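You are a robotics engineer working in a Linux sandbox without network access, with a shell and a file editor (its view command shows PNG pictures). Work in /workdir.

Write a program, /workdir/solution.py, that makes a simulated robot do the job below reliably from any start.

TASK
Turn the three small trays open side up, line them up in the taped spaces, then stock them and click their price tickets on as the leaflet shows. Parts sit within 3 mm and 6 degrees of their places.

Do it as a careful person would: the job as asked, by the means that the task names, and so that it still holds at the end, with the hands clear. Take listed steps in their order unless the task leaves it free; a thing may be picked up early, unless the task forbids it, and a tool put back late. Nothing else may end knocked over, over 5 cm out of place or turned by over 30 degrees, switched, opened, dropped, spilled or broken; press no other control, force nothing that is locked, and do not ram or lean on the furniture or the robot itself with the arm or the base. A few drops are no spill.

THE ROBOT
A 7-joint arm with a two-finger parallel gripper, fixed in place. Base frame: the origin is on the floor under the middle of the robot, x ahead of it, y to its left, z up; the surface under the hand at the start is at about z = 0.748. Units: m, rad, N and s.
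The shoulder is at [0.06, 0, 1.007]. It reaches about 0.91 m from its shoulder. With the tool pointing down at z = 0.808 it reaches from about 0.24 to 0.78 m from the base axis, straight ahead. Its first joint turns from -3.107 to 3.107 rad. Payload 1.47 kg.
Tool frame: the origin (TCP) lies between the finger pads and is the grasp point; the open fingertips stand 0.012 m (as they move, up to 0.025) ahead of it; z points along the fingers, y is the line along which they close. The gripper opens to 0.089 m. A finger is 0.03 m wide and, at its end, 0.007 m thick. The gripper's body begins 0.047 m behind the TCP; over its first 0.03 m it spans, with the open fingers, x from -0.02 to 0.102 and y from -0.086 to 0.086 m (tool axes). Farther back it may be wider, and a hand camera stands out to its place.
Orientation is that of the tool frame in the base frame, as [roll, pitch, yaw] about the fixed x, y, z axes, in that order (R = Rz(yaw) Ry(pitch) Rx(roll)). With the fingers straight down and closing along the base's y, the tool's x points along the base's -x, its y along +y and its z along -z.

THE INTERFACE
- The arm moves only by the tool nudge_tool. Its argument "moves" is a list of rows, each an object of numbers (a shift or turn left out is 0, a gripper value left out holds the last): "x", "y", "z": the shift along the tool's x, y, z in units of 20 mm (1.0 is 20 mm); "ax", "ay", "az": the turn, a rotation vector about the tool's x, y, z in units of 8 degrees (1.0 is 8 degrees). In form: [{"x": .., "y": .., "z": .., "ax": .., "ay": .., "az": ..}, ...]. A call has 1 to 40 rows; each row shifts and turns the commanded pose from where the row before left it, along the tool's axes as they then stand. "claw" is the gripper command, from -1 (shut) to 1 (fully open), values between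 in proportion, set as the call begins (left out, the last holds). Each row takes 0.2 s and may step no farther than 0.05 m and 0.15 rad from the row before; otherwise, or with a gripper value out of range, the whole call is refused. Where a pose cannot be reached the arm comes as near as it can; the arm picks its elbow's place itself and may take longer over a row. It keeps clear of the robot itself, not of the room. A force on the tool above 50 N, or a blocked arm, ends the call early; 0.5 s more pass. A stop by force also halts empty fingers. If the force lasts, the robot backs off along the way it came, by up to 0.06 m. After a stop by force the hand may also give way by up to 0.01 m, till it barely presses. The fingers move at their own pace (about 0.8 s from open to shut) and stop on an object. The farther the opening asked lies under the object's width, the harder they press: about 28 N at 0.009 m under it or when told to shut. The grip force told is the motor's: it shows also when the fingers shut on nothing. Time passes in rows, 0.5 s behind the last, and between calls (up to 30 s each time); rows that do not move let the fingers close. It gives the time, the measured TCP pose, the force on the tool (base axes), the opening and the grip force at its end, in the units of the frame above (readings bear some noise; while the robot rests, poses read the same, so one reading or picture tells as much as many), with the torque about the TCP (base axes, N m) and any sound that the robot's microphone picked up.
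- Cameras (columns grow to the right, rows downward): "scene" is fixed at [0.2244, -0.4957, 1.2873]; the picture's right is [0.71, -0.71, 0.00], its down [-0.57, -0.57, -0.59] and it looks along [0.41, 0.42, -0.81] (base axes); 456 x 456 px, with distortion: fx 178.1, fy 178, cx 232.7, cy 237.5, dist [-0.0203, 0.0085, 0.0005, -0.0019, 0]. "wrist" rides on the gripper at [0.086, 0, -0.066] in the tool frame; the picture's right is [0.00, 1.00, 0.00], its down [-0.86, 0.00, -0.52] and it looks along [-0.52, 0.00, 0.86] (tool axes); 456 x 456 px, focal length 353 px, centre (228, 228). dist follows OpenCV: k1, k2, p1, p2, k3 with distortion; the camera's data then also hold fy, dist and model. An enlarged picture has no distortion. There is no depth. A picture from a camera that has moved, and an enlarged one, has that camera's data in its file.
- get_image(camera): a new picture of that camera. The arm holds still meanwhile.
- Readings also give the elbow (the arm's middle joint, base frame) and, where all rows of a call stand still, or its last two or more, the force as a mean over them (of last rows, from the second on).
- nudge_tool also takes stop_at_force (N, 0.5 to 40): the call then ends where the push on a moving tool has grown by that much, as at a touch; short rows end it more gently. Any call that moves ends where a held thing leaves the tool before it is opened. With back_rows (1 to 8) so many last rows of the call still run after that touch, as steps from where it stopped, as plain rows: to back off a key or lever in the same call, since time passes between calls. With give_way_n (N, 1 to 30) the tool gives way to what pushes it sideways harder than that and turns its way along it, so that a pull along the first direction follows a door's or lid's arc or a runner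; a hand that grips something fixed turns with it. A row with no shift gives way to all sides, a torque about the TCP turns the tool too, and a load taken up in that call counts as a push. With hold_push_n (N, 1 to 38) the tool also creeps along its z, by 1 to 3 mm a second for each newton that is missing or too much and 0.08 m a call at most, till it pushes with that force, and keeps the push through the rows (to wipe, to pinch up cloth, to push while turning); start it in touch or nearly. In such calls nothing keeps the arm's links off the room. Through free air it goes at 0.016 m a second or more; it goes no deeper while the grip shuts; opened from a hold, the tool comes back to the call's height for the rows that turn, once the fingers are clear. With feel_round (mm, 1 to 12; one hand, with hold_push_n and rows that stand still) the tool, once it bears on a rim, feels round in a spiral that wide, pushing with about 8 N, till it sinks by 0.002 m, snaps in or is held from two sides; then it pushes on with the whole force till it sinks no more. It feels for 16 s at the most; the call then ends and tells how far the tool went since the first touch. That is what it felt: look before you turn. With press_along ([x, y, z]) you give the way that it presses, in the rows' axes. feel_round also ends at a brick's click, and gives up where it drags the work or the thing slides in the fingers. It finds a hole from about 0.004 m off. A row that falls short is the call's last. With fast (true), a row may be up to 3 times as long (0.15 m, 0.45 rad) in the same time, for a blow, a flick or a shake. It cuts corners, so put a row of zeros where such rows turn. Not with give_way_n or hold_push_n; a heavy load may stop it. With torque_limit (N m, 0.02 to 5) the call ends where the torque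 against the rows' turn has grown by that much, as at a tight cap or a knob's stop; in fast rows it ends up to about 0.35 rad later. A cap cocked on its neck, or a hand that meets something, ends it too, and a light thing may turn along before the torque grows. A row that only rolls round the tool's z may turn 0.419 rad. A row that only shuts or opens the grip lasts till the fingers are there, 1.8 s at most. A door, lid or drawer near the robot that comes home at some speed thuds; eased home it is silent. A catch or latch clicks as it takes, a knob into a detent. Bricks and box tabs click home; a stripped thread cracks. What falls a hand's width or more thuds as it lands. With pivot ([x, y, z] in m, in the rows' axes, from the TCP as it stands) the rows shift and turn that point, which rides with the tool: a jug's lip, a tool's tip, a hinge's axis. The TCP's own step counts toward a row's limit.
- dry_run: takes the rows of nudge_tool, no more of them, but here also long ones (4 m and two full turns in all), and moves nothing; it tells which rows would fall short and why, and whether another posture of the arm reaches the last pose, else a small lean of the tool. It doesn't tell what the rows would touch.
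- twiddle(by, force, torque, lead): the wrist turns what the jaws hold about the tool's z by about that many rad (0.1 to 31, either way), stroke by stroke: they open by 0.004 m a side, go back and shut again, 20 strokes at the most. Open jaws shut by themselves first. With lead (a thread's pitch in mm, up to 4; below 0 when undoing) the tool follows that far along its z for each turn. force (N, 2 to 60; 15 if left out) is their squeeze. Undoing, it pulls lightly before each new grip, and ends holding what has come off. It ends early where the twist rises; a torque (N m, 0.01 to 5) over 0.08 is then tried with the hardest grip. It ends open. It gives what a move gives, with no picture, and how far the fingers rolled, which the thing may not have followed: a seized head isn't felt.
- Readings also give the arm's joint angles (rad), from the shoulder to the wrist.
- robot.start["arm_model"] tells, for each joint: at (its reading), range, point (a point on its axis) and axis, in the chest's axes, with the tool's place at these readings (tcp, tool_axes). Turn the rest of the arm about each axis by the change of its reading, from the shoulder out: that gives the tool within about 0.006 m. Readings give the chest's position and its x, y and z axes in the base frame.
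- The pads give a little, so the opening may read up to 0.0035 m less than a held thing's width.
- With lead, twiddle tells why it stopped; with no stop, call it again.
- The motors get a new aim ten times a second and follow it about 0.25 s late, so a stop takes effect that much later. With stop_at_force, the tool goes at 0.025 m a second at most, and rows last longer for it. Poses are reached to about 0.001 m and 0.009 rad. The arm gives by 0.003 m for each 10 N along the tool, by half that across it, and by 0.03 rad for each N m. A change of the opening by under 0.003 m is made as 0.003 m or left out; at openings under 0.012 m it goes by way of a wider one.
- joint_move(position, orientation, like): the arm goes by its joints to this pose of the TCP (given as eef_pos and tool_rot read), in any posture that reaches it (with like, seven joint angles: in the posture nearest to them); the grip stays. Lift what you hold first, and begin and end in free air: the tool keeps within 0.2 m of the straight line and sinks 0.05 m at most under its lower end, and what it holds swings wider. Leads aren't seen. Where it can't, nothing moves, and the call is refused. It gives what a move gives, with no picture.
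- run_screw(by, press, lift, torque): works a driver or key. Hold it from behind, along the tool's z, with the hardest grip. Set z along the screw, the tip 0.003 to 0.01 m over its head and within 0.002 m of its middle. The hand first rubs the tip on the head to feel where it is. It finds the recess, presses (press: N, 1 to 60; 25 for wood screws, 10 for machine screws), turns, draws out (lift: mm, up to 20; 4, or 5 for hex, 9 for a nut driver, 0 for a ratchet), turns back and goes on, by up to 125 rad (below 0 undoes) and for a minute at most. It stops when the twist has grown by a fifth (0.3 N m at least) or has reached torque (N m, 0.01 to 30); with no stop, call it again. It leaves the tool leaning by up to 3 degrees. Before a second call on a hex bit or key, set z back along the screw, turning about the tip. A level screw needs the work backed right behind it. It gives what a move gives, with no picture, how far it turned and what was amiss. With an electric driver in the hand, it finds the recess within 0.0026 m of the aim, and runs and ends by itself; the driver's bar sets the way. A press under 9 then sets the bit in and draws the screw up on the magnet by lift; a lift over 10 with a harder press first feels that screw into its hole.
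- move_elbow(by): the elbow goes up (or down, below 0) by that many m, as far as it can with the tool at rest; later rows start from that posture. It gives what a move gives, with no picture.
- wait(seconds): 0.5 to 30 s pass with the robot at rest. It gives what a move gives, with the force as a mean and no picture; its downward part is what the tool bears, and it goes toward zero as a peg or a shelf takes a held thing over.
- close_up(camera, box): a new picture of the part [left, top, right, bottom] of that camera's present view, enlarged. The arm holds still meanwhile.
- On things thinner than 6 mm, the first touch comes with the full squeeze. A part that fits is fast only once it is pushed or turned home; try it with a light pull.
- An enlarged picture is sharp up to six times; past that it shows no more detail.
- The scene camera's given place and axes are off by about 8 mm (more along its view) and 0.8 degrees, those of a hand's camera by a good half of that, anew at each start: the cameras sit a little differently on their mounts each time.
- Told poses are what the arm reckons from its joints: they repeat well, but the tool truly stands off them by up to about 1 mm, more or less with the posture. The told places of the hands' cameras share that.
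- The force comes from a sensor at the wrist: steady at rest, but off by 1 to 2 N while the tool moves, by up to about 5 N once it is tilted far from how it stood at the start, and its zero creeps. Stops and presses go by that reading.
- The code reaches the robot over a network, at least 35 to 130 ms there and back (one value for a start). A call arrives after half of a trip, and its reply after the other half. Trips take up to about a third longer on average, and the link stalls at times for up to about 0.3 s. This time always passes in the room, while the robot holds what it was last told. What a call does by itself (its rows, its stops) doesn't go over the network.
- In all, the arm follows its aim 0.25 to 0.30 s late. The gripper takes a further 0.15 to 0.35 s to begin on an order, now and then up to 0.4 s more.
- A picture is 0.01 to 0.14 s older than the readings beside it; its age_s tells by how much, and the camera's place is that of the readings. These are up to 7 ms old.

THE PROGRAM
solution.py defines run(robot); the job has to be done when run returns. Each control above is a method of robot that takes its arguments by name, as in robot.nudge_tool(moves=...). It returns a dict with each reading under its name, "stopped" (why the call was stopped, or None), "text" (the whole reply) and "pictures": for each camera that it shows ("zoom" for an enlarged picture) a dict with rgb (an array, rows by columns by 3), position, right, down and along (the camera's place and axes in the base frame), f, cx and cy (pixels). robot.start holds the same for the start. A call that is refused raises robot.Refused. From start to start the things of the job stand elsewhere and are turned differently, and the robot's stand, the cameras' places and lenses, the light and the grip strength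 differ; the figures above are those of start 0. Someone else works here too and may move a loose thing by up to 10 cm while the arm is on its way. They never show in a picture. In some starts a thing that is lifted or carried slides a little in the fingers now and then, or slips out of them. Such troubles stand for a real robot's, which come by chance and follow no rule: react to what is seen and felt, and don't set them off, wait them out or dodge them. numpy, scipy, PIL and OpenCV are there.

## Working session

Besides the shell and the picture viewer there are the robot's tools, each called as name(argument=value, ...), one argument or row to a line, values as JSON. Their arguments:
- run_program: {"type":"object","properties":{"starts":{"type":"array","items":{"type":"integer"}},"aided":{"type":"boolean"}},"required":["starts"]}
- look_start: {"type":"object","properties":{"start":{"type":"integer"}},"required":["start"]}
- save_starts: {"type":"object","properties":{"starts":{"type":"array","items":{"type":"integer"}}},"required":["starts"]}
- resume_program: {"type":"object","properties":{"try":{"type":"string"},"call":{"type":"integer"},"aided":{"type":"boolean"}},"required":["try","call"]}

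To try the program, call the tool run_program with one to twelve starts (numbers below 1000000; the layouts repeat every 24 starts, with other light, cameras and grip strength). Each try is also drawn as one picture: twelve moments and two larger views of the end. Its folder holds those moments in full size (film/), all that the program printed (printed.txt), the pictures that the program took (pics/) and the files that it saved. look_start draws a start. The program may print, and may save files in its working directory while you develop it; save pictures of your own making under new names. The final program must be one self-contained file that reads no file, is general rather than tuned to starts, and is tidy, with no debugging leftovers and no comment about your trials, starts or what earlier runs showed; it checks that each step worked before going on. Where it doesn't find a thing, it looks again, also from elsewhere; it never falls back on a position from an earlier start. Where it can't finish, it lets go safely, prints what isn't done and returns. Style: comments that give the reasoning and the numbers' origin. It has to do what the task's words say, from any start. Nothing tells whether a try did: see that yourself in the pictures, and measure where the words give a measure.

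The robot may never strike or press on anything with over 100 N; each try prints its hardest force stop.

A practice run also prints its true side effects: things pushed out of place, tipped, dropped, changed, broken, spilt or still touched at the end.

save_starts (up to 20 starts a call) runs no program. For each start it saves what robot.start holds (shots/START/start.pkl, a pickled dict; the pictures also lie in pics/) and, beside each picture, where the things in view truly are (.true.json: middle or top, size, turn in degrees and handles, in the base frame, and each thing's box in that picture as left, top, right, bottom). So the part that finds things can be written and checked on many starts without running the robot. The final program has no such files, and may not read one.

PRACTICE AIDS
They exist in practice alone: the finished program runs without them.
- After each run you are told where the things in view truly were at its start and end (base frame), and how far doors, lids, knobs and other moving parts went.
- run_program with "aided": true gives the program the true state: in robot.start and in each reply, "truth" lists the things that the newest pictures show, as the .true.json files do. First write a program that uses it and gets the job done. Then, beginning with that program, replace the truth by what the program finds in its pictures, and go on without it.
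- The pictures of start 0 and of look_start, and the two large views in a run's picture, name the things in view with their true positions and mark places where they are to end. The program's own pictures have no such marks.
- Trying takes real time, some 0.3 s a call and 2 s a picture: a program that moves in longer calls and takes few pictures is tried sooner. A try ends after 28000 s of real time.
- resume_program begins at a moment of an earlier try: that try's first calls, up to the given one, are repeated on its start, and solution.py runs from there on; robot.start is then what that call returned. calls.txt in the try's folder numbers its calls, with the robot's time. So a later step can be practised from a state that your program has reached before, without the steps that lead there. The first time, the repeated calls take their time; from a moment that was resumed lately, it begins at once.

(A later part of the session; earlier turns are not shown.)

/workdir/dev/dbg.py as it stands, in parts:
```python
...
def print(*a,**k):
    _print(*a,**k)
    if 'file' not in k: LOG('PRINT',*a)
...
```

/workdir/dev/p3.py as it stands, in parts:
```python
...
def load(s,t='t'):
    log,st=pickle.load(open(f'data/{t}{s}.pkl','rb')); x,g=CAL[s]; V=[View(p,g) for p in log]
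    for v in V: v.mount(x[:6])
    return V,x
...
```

run_program(
  starts=[0,2,3,4,5,9,10,13,14,15,17,19],
  aided=true,
)

```text
start 0: the program ran to its end; ended at 1475 s after 999 calls; force stops 0; side effects: none; picture: runs/054_start0/film.png
truly, at the start (base frame, m): 
truly, at the end (base frame, m): small basket tray middle [0.399, 0.133, 0.786], turned -90.0 degrees; small basket tray middle [0.399, -0.105, 0.786], turned -90.0 degrees; small basket tray middle [0.4, -0.342, 0.786], turned -90.0 degrees; dish bar pack middle [0.4, 0.133, 0.779], turned 0.0 degrees; dish bar pack middle [0.399, 0.191, 0.779], turned 0.0 degrees; dish bar pack middle [0.4, 0.075, 0.779], turned 0.0 degrees; scrub pad pack middle [0.4, -0.105, 0.786], turned 0.0 degrees; scrub pad pack middle [0.404, -0.047, 0.786], turned 0.0 degrees; scrub pad pack middle [0.4, -0.163, 0.786], turned -180.0 degrees; laundry bar pack middle [0.4, -0.285, 0.782], turned -180.0 degrees; laundry bar pack middle [0.4, -0.4, 0.782], turned -180.0 degrees; laundry bar pack middle [0.4, -0.343, 0.782], turned 0.0 degrees; price ticket middle [0.417, 0.21, 0.823], turned -42.0 degrees; price ticket middle [0.343, -0.042, 0.801], turned -86.0 degrees; price ticket middle [0.398, -0.391, 0.829], turned 12.0 degrees
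Trying to stock the blue cartons: the fingers met something at the blue carton.

start 2: the program ran to its end; ended at 1726 s after 1227 calls; force stops 0; side effects: none; picture: runs/054_start2/film.png
truly, at the start (base frame, m): 
truly, at the end (base frame, m): small basket tray middle [0.4, 0.233, 0.786], turned -90.0 degrees; small basket tray middle [0.399, -0.004, 0.786], turned -90.0 degrees; small basket tray middle [0.4, -0.243, 0.786], turned -90.0 degrees; dish bar pack middle [0.399, 0.176, 0.779], turned 179.0 degrees; dish bar pack middle [0.4, 0.292, 0.779], turned 0.0 degrees; dish bar pack middle [0.4, 0.234, 0.779], turned 0.0 degrees; scrub pad pack middle [0.4, -0.004, 0.786], turned 0.0 degrees; scrub pad pack middle [0.4, -0.062, 0.786], turned 180.0 degrees; scrub pad pack middle [0.399, 0.054, 0.786], turned -180.0 degrees; laundry bar pack middle [0.4, -0.3, 0.782], turned 179.0 degrees; laundry bar pack middle [0.4, -0.185, 0.782], turned -1.0 degrees; laundry bar pack middle [0.399, -0.243, 0.782], turned -1.0 degrees; price ticket middle [0.428, 0.335, 0.81], turned 4.0 degrees; price ticket middle [0.424, 0.053, 0.838], turned -109.0 degrees; price ticket middle [0.44, -0.172, 0.829], turned 84.0 degrees
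While backing off: stopped in row 1: the held thing left the tool; the commanded pose is now the measured one.

start 3: the program ran to its end; ended at 1370 s after 969 calls; force stops 0; side effects: none; picture: runs/054_start3/film.png
truly, at the start (base frame, m): 
truly, at the end (base frame, m): small basket tray middle [0.45, 0.183, 0.786], turned -90.0 degrees; small basket tray middle [0.45, -0.054, 0.786], turned -90.0 degrees; small basket tray middle [0.451, -0.292, 0.786], turned -90.0 degrees; dish bar pack middle [0.451, 0.183, 0.779], turned 0.0 degrees; dish bar pack middle [0.45, 0.241, 0.779], turned 0.0 degrees; dish bar pack middle [0.45, 0.126, 0.779], turned 0.0 degrees; scrub pad pack middle [0.451, -0.054, 0.786], turned 0.0 degrees; scrub pad pack middle [0.45, 0.004, 0.786], turned 0.0 degrees; scrub pad pack middle [0.45, -0.112, 0.786], turned 0.0 degrees; laundry bar pack middle [0.45, -0.349, 0.782], turned 0.0 degrees; laundry bar pack middle [0.451, -0.234, 0.782], turned 0.0 degrees; laundry bar pack middle [0.45, -0.292, 0.782], turned 180.0 degrees; price ticket middle [0.491, 0.255, 0.825], turned 2.0 degrees; price ticket middle [0.42, -0.059, 0.838], turned 171.0 degrees; price ticket middle [0.414, -0.256, 0.829], turned -35.0 degrees
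Trying to slide the tray for the green cartons to where it is turned: the fingers found nothing to press on.

start 4: the program ran to its end; ended at 1488 s after 1036 calls; force stops 0; side effects: none; picture: runs/054_start4/film.png
truly, at the start (base frame, m): 
truly, at the end (base frame, m): small basket tray middle [0.4, 0.332, 0.786], turned -90.0 degrees; small basket tray middle [0.401, 0.095, 0.786], turned -90.0 degrees; small basket tray middle [0.401, -0.142, 0.786], turned -90.0 degrees; dish bar pack middle [0.4, 0.275, 0.779], turned 0.0 degrees; dish bar pack middle [0.401, 0.333, 0.779], turned 0.0 degrees; dish bar pack middle [0.4, 0.39, 0.779], turned 0.0 degrees; scrub pad pack middle [0.401, 0.149, 0.786], turned -4.0 degrees; scrub pad pack middle [0.401, 0.095, 0.786], turned 0.0 degrees; scrub pad pack middle [0.401, 0.037, 0.786], turned 180.0 degrees; laundry bar pack middle [0.4, -0.2, 0.782], turned 0.0 degrees; laundry bar pack middle [0.401, -0.084, 0.782], turned 0.0 degrees; laundry bar pack middle [0.401, -0.142, 0.782], turned 0.0 degrees; price ticket middle [0.448, 0.408, 0.825], turned -32.0 degrees; price ticket middle [0.422, 0.179, 0.783], turned 176.0 degrees; price ticket middle [0.402, -0.151, 0.829], turned 64.0 degrees

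start 5: the program ran to its end; ended at 1534 s after 1093 calls; force stops 0; side effects: none; picture: runs/054_start5/film.png
truly, at the start (base frame, m): 
truly, at the end (base frame, m): small basket tray middle [0.4, 0.084, 0.786], turned -90.0 degrees; small basket tray middle [0.4, -0.156, 0.786], turned -90.0 degrees; small basket tray middle [0.399, -0.394, 0.786], turned -90.0 degrees; dish bar pack middle [0.401, 0.026, 0.779], turned 0.0 degrees; dish bar pack middle [0.401, 0.143, 0.779], turned 0.0 degrees; dish bar pack middle [0.4, 0.084, 0.779], turned 0.0 degrees; scrub pad pack middle [0.399, -0.155, 0.786], turned 0.0 degrees; scrub pad pack middle [0.4, -0.096, 0.786], turned 0.0 degrees; scrub pad pack middle [0.4, -0.212, 0.786], turned 0.0 degrees; laundry bar pack middle [0.399, -0.335, 0.782], turned -180.0 degrees; laundry bar pack middle [0.399, -0.451, 0.782], turned 0.0 degrees; laundry bar pack middle [0.4, -0.393, 0.782], turned 0.0 degrees; price ticket middle [0.44, 0.073, 0.801], turned 179.0 degrees; price ticket middle [0.29, 0.357, 0.764], turned 90.0 degrees; price ticket middle [0.401, -0.417, 0.812], turned -74.0 degrees
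Trying to stock the green cartons: stopped in row 5: the held thing left the tool; the commanded pose is now the measured one.
Trying to stock the green cartons: the fingers met something at the green carton.

start 9: the program ran to its end; ended at 1464 s after 1012 calls; force stops 0; side effects: none; picture: runs/054_start9/film.png
truly, at the start (base frame, m): 
truly, at the end (base frame, m): small basket tray middle [0.4, 0.134, 0.786], turned -90.0 degrees; small basket tray middle [0.4, -0.104, 0.786], turned -90.0 degrees; small basket tray middle [0.399, -0.343, 0.786], turned -90.0 degrees; dish bar pack middle [0.4, 0.134, 0.779], turned 0.0 degrees; dish bar pack middle [0.4, 0.192, 0.779], turned 0.0 degrees; dish bar pack middle [0.4, 0.077, 0.779], turned 0.0 degrees; scrub pad pack middle [0.4, -0.046, 0.786], turned 0.0 degrees; scrub pad pack middle [0.401, -0.104, 0.786], turned 0.0 degrees; scrub pad pack middle [0.399, -0.162, 0.786], turned 0.0 degrees; laundry bar pack middle [0.4, -0.4, 0.782], turned -180.0 degrees; laundry bar pack middle [0.399, -0.285, 0.782], turned 180.0 degrees; laundry bar pack middle [0.4, -0.342, 0.782], turned 0.0 degrees; price ticket middle [0.448, 0.145, 0.807], turned 24.0 degrees; price ticket middle [0.375, -0.165, 0.838], turned -96.0 degrees; price ticket middle [0.294, -0.469, 0.763], turned 154.0 degrees

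start 10: the program ran to its end; ended at 1474 s after 1004 calls; force stops 0; side effects: none; picture: runs/054_start10/film.png
truly, at the start (base frame, m): 
truly, at the end (base frame, m): small basket tray middle [0.4, 0.184, 0.786], turned -90.0 degrees; small basket tray middle [0.399, -0.054, 0.786], turned -90.0 degrees; small basket tray middle [0.399, -0.292, 0.786], turned -90.0 degrees; dish bar pack middle [0.4, 0.184, 0.779], turned 0.0 degrees; dish bar pack middle [0.4, 0.242, 0.779], turned 0.0 degrees; dish bar pack middle [0.399, 0.126, 0.779], turned 0.0 degrees; scrub pad pack middle [0.4, 0.004, 0.786], turned 0.0 degrees; scrub pad pack middle [0.4, -0.112, 0.786], turned 180.0 degrees; scrub pad pack middle [0.399, -0.054, 0.786], turned 180.0 degrees; laundry bar pack middle [0.4, -0.35, 0.782], turned 0.0 degrees; laundry bar pack middle [0.4, -0.234, 0.782], turned 0.0 degrees; laundry bar pack middle [0.399, -0.292, 0.782], turned 0.0 degrees; price ticket middle [0.376, 0.141, 0.823], turned 144.0 degrees; price ticket middle [0.414, -0.03, 0.838], turned -146.0 degrees; price ticket middle [0.402, -0.246, 0.829], turned 114.0 degrees

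start 13: the program ran to its end; ended at 1286 s after 918 calls; force stops 0; side effects: none; picture: runs/054_start13/film.png
truly, at the start (base frame, m): 
truly, at the end (base frame, m): small basket tray middle [0.4, 0.233, 0.786], turned -90.0 degrees; small basket tray middle [0.4, -0.005, 0.786], turned -90.0 degrees; small basket tray middle [0.401, -0.243, 0.786], turned -90.0 degrees; dish bar pack middle [0.4, 0.291, 0.779], turned -180.0 degrees; dish bar pack middle [0.4, 0.233, 0.779], turned 0.0 degrees; dish bar pack middle [0.4, 0.175, 0.779], turned 0.0 degrees; scrub pad pack middle [0.4, -0.005, 0.786], turned 0.0 degrees; scrub pad pack middle [0.401, 0.053, 0.786], turned -180.0 degrees; scrub pad pack middle [0.401, -0.063, 0.786], turned 0.0 degrees; laundry bar pack middle [0.401, -0.185, 0.782], turned 180.0 degrees; laundry bar pack middle [0.401, -0.244, 0.782], turned -180.0 degrees; laundry bar pack middle [0.4, -0.301, 0.782], turned 0.0 degrees; price ticket middle [0.347, 0.27, 0.825], turned -173.0 degrees; price ticket middle [0.431, -0.025, 0.838], turned 30.0 degrees; price ticket middle [0.43, -0.168, 0.829], turned -137.0 degrees
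Trying to slide the tray for the blue cartons to where it is turned: the fingers found nothing to press on.

start 14: the program ran to its end; ended at 1418 s after 971 calls; force stops 0; side effects: none; picture: runs/054_start14/film.png
truly, at the start (base frame, m): 
truly, at the end (base frame, m): small basket tray middle [0.399, 0.132, 0.786], turned -90.0 degrees; small basket tray middle [0.401, -0.105, 0.786], turned -90.0 degrees; small basket tray middle [0.401, -0.342, 0.786], turned -90.0 degrees; dish bar pack middle [0.399, 0.133, 0.779], turned 0.0 degrees; dish bar pack middle [0.4, 0.075, 0.779], turned 0.0 degrees; dish bar pack middle [0.4, 0.19, 0.779], turned 0.0 degrees; scrub pad pack middle [0.4, -0.105, 0.786], turned 0.0 degrees; scrub pad pack middle [0.4, -0.047, 0.786], turned 0.0 degrees; scrub pad pack middle [0.402, -0.163, 0.786], turned 0.0 degrees; laundry bar pack middle [0.401, -0.401, 0.782], turned 0.0 degrees; laundry bar pack middle [0.401, -0.284, 0.782], turned 0.0 degrees; laundry bar pack middle [0.4, -0.343, 0.782], turned 0.0 degrees; price ticket middle [0.456, 0.153, 0.825], turned -125.0 degrees; price ticket middle [0.466, -0.137, 0.834], turned -43.0 degrees; price ticket middle [0.443, -0.268, 0.829], turned -32.0 degrees

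start 15: the program ran to its end; ended at 1481 s after 1018 calls; force stops 0; side effects: none; picture: runs/054_start15/film.png
truly, at the start (base frame, m): 
truly, at the end (base frame, m): small basket tray middle [0.4, 0.184, 0.786], turned -90.0 degrees; small basket tray middle [0.4, -0.055, 0.786], turned -90.0 degrees; small basket tray middle [0.401, -0.294, 0.786], turned -90.0 degrees; dish bar pack middle [0.4, 0.183, 0.779], turned 0.0 degrees; dish bar pack middle [0.4, 0.241, 0.779], turned 0.0 degrees; dish bar pack middle [0.4, 0.126, 0.779], turned 0.0 degrees; scrub pad pack middle [0.4, -0.055, 0.786], turned 0.0 degrees; scrub pad pack middle [0.401, 0.003, 0.786], turned -180.0 degrees; scrub pad pack middle [0.4, -0.113, 0.786], turned -180.0 degrees; laundry bar pack middle [0.401, -0.235, 0.782], turned 180.0 degrees; laundry bar pack middle [0.401, -0.293, 0.782], turned 0.0 degrees; laundry bar pack middle [0.402, -0.351, 0.782], turned 0.0 degrees; price ticket middle [0.398, 0.172, 0.823], turned -65.0 degrees; price ticket middle [0.431, -0.121, 0.838], turned 22.0 degrees; price ticket middle [0.359, -0.346, 0.829], turned 152.0 degrees
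Trying to stock the yellow cartons: the yellow carton has slipped.
While backing off: stopped in row 1: the held thing left the tool; the commanded pose is now the measured one.

start 17: the program ran to its end; ended at 1293 s after 933 calls; force stops 0; side effects: none; picture: runs/054_start17/film.png
truly, at the start (base frame, m): 
truly, at the end (base frame, m): small basket tray middle [0.451, 0.182, 0.786], turned -90.0 degrees; small basket tray middle [0.45, -0.055, 0.786], turned -90.0 degrees; small basket tray middle [0.45, -0.292, 0.786], turned -90.0 degrees; dish bar pack middle [0.451, 0.182, 0.779], turned -180.0 degrees; dish bar pack middle [0.45, 0.24, 0.779], turned 0.0 degrees; dish bar pack middle [0.451, 0.124, 0.779], turned 0.0 degrees; scrub pad pack middle [0.45, -0.055, 0.786], turned 0.0 degrees; scrub pad pack middle [0.449, -0.113, 0.786], turned 0.0 degrees; scrub pad pack middle [0.45, 0.003, 0.786], turned -180.0 degrees; laundry bar pack middle [0.45, -0.351, 0.782], turned -180.0 degrees; laundry bar pack middle [0.45, -0.235, 0.782], turned 0.0 degrees; laundry bar pack middle [0.45, -0.293, 0.782], turned 0.0 degrees; price ticket middle [0.395, 0.224, 0.783], turned -90.0 degrees; price ticket middle [0.47, -0.045, 0.816], turned 1.0 degrees; price ticket middle [0.396, -0.343, 0.829], turned -134.0 degrees

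start 19: the program ran to its end; ended at 1364 s after 973 calls; force stops 0; side effects: none; picture: runs/054_start19/film.png
truly, at the start (base frame, m): 
truly, at the end (base frame, m): small basket tray middle [0.449, 0.133, 0.786], turned -90.0 degrees; small basket tray middle [0.449, -0.104, 0.786], turned -90.0 degrees; small basket tray middle [0.449, -0.342, 0.786], turned -90.0 degrees; dish bar pack middle [0.449, 0.191, 0.779], turned 0.0 degrees; dish bar pack middle [0.449, 0.132, 0.779], turned 0.0 degrees; dish bar pack middle [0.45, 0.074, 0.779], turned 0.0 degrees; scrub pad pack middle [0.449, -0.105, 0.786], turned 0.0 degrees; scrub pad pack middle [0.449, -0.047, 0.786], turned 0.0 degrees; scrub pad pack middle [0.449, -0.163, 0.786], turned -180.0 degrees; laundry bar pack middle [0.449, -0.285, 0.782], turned 0.0 degrees; laundry bar pack middle [0.449, -0.343, 0.782], turned 0.0 degrees; laundry bar pack middle [0.449, -0.401, 0.782], turned -180.0 degrees; price ticket middle [0.502, 0.198, 0.807], turned 62.0 degrees; price ticket middle [0.452, -0.098, 0.838], turned -55.0 degrees; price ticket middle [0.473, -0.294, 0.829], turned -33.0 degrees
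```

```bash
cd /workdir; ls runs/054_*/k*[01].pkl | wc -l; grep -h "ERROR\|TROUBLE" -A0 runs/054_*/log.txt | cut -c1-150 | sed 's/^\[[^]]*\]//' | sort | uniq -c; grep -h -A12 "ERROR" runs/054_start0/log.txt | head -20; grep -h TRUTH runs/054_start0/log.txt | head -2; grep -c REFUSED runs/054_*/log.txt | tr '\n' ' '
```

```text
35
     35  ERROR Traceback (most recent call last):
      3  TROUBLE no place to look from
      1  TROUBLE stopped in row 5: the held thing left the tool; the commanded pose is now the measured one
      1  TROUBLE the green ticket has slipped
      2  TROUBLE the yellow ticket met something over its place
     39 --
[758 t1133 cpu48] ERROR Traceback (most recent call last):
  File "solution.py", line 2476, in run
    try: again=sample_drop(scene,colour,rng,k); break
               ~~~~~~~~~~~^^^^^^^^^^^^^^^^^^^^
  File "solution.py", line 2456, in sample_drop
    x=min(L,key=lambda x:np.linalg.norm(np.array(key(x,'middle'))-m.goal.body[:3,3])); LOG('TRUTH',x)
  File "solution.py", line 2456, in <lambda>
    x=min(L,key=lambda x:np.linalg.norm(np.array(key(x,'middle'))-m.goal.body[:3,3])); LOG('TRUTH',x)
                                                 ~~~^^^^^^^^^^^^
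  File "solution.py", line 2455, in <lambda>
    key=lambda x,w: next(v for kk,v in x.items() if w in kk)
                    ~~~~^^^^^^^^^^^^^^^^^^^^^^^^^^^^^^^^^^^^
StopIteration
--
[880 t1308 cpu52] ERROR Traceback (most recent call last):
  File "solution.py", line 2476, in run
    try: again=sample_drop(scene,colour,rng,k); break
               ~~~~~~~~~~~^^^^^^^^^^^^^^^^^^^^
  File "solution.py", line 2456, in sample_drop
    x=min(L,key=lambda x:np.linalg.norm(np.array(key(x,'middle'))-m.goal.body[:3,3])); LOG('TRUTH',x)
    x=min(L,key=lambda x:np.linalg.norm(np.array(key(x,'middle'))-m.goal.body[:3,3])); LOG('TRUTH',x)
    x=min(L,key=lambda x:np.linalg.norm(np.array(key(x,'middle'))-m.goal.body[:3,3])); LOG('TRUTH',x)
runs/054_start0/log.txt:2 runs/054_start10/log.txt:2 runs/054_start13/log.txt:4 runs/054_start14/log.txt:2 runs/054_start15/log.txt:2 runs/054_start17/log.txt:2 runs/054_start19/log.txt:0 runs/054_start2/log.txt:6 runs/054_start3/log.txt:2 runs/054_start4/log.txt:6 runs/054_start5/log.txt:0 runs/054_start9/log.txt:2 
```

```bash
cd /workdir && grep -B3 "TROUBLE no place\|TROUBLE the yellow ticket met" runs/054_*/log.txt | cut -c6-250 | grep -v "hover\|shut\|barcode"; grep -B7 "TROUBLE the yellow ticket met" runs/054_*/log.txt | grep MOVE | cut -c6-250; python - <<'E'
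import pickle
d=pickle.load(open('runs/054_start0/kgreen0.pkl','rb'))
print([x for x in d['views'][0]['truth'] if 'ticket' in str(x)], [p['tag'] for p in d['views']])
E
```

```text
054_start10/log.txt-[717 t1082 cpu56] lifted tool [ 579.  -428.6  864.3] err [-0.6 -0.3 -1. ] F [ 0.4 -0.5 -0.6] gap 9.2
054_start10/log.txt-[726 t1092 cpu56] STOPPED nudge_tool stopped in row 1: the held thing left the tool; the commanded pose is now the measured one
054_start10/log.txt:[726 t1092 cpu56] TROUBLE the yellow ticket met something over its place

054_start10/log.txt-[759 t1139 cpu58] lifted tool [ 578.5 -219.8  851.1] err [ 0.5 -0.6  0.8] F [ 0.2  0.1 -0.4] gap 69.9
054_start10/log.txt-[769 t1152 cpu58] STOPPED nudge_tool stopped in row 11: the held thing left the tool; the commanded pose is now the measured one
054_start10/log.txt:[769 t1152 cpu58] TROUBLE the yellow ticket met something over its place

054_start5/log.txt-[916 t1300 cpu57] lifted tool [ 566.8 -276.4  849.7] err [-0.7 -0.7  0.2] F [ 0.4  0.8 -0.5] gap 70.0
054_start5/log.txt-[935 t1324 cpu57] put tool [271.3 356.8 764.1] err [0. 0. 0.] F [0.7 1.8 1.4] gap 70.0
054_start5/log.txt:[947 t1337 cpu61] TROUBLE no place to look from
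054_start5/log.txt:[957 t1352 cpu65] TROUBLE no place to look from
054_start5/log.txt:[967 t1366 cpu69] TROUBLE no place to look from
054_start10/log.txt-[708 t1056 cpu56] MOVE ticket yellow lying -> lying cost 7.18 grip 2.02 tilt 18.71 18.71 open 33.0 33.0 rooms 2.3 2.17 from [ 176.6 -379.7  -16. ] to [ 170. -160.  -16.]
054_start10/log.txt-[749 t1121 cpu58] MOVE ticket yellow lying -> up cost 3.34 grip 1.38 tilt 28.0 59.31 open 88.7 88.7 rooms 0.27 0.24 from [ 178.8 -164.9  -16. ] to [ 170. -160.  -16.]
[{'name': 'price ticket', 'centre': [0.417, 0.21, 0.823], 'size': [0.07, 0.02, 0.049], 'yaw': -42.0, 'tilt': 0, 'foot_top_z': [0.799, 0.848]}, {'name': 'price ticket', 'centre': [0.544, -0.409, 0.747], 'size': [0.07, 0.02, 0.049], 'yaw': 94.0, 'tilt': 101, 'foot_top_z': [0.732, 0.761]}, {'name': 'price ticket', 'centre': [0.668, -0.372, 0.747], 'size': [0.07, 0.02, 0.049], 'yaw': 29.0, 'tilt': 101, 'foot_top_z': [0.732, 0.761]}] [(0, 0), (30, 0), (30, 90), (30, 180), (30, 270), (48, 0), (48, 90), (48, 180), (48, 270)]
```

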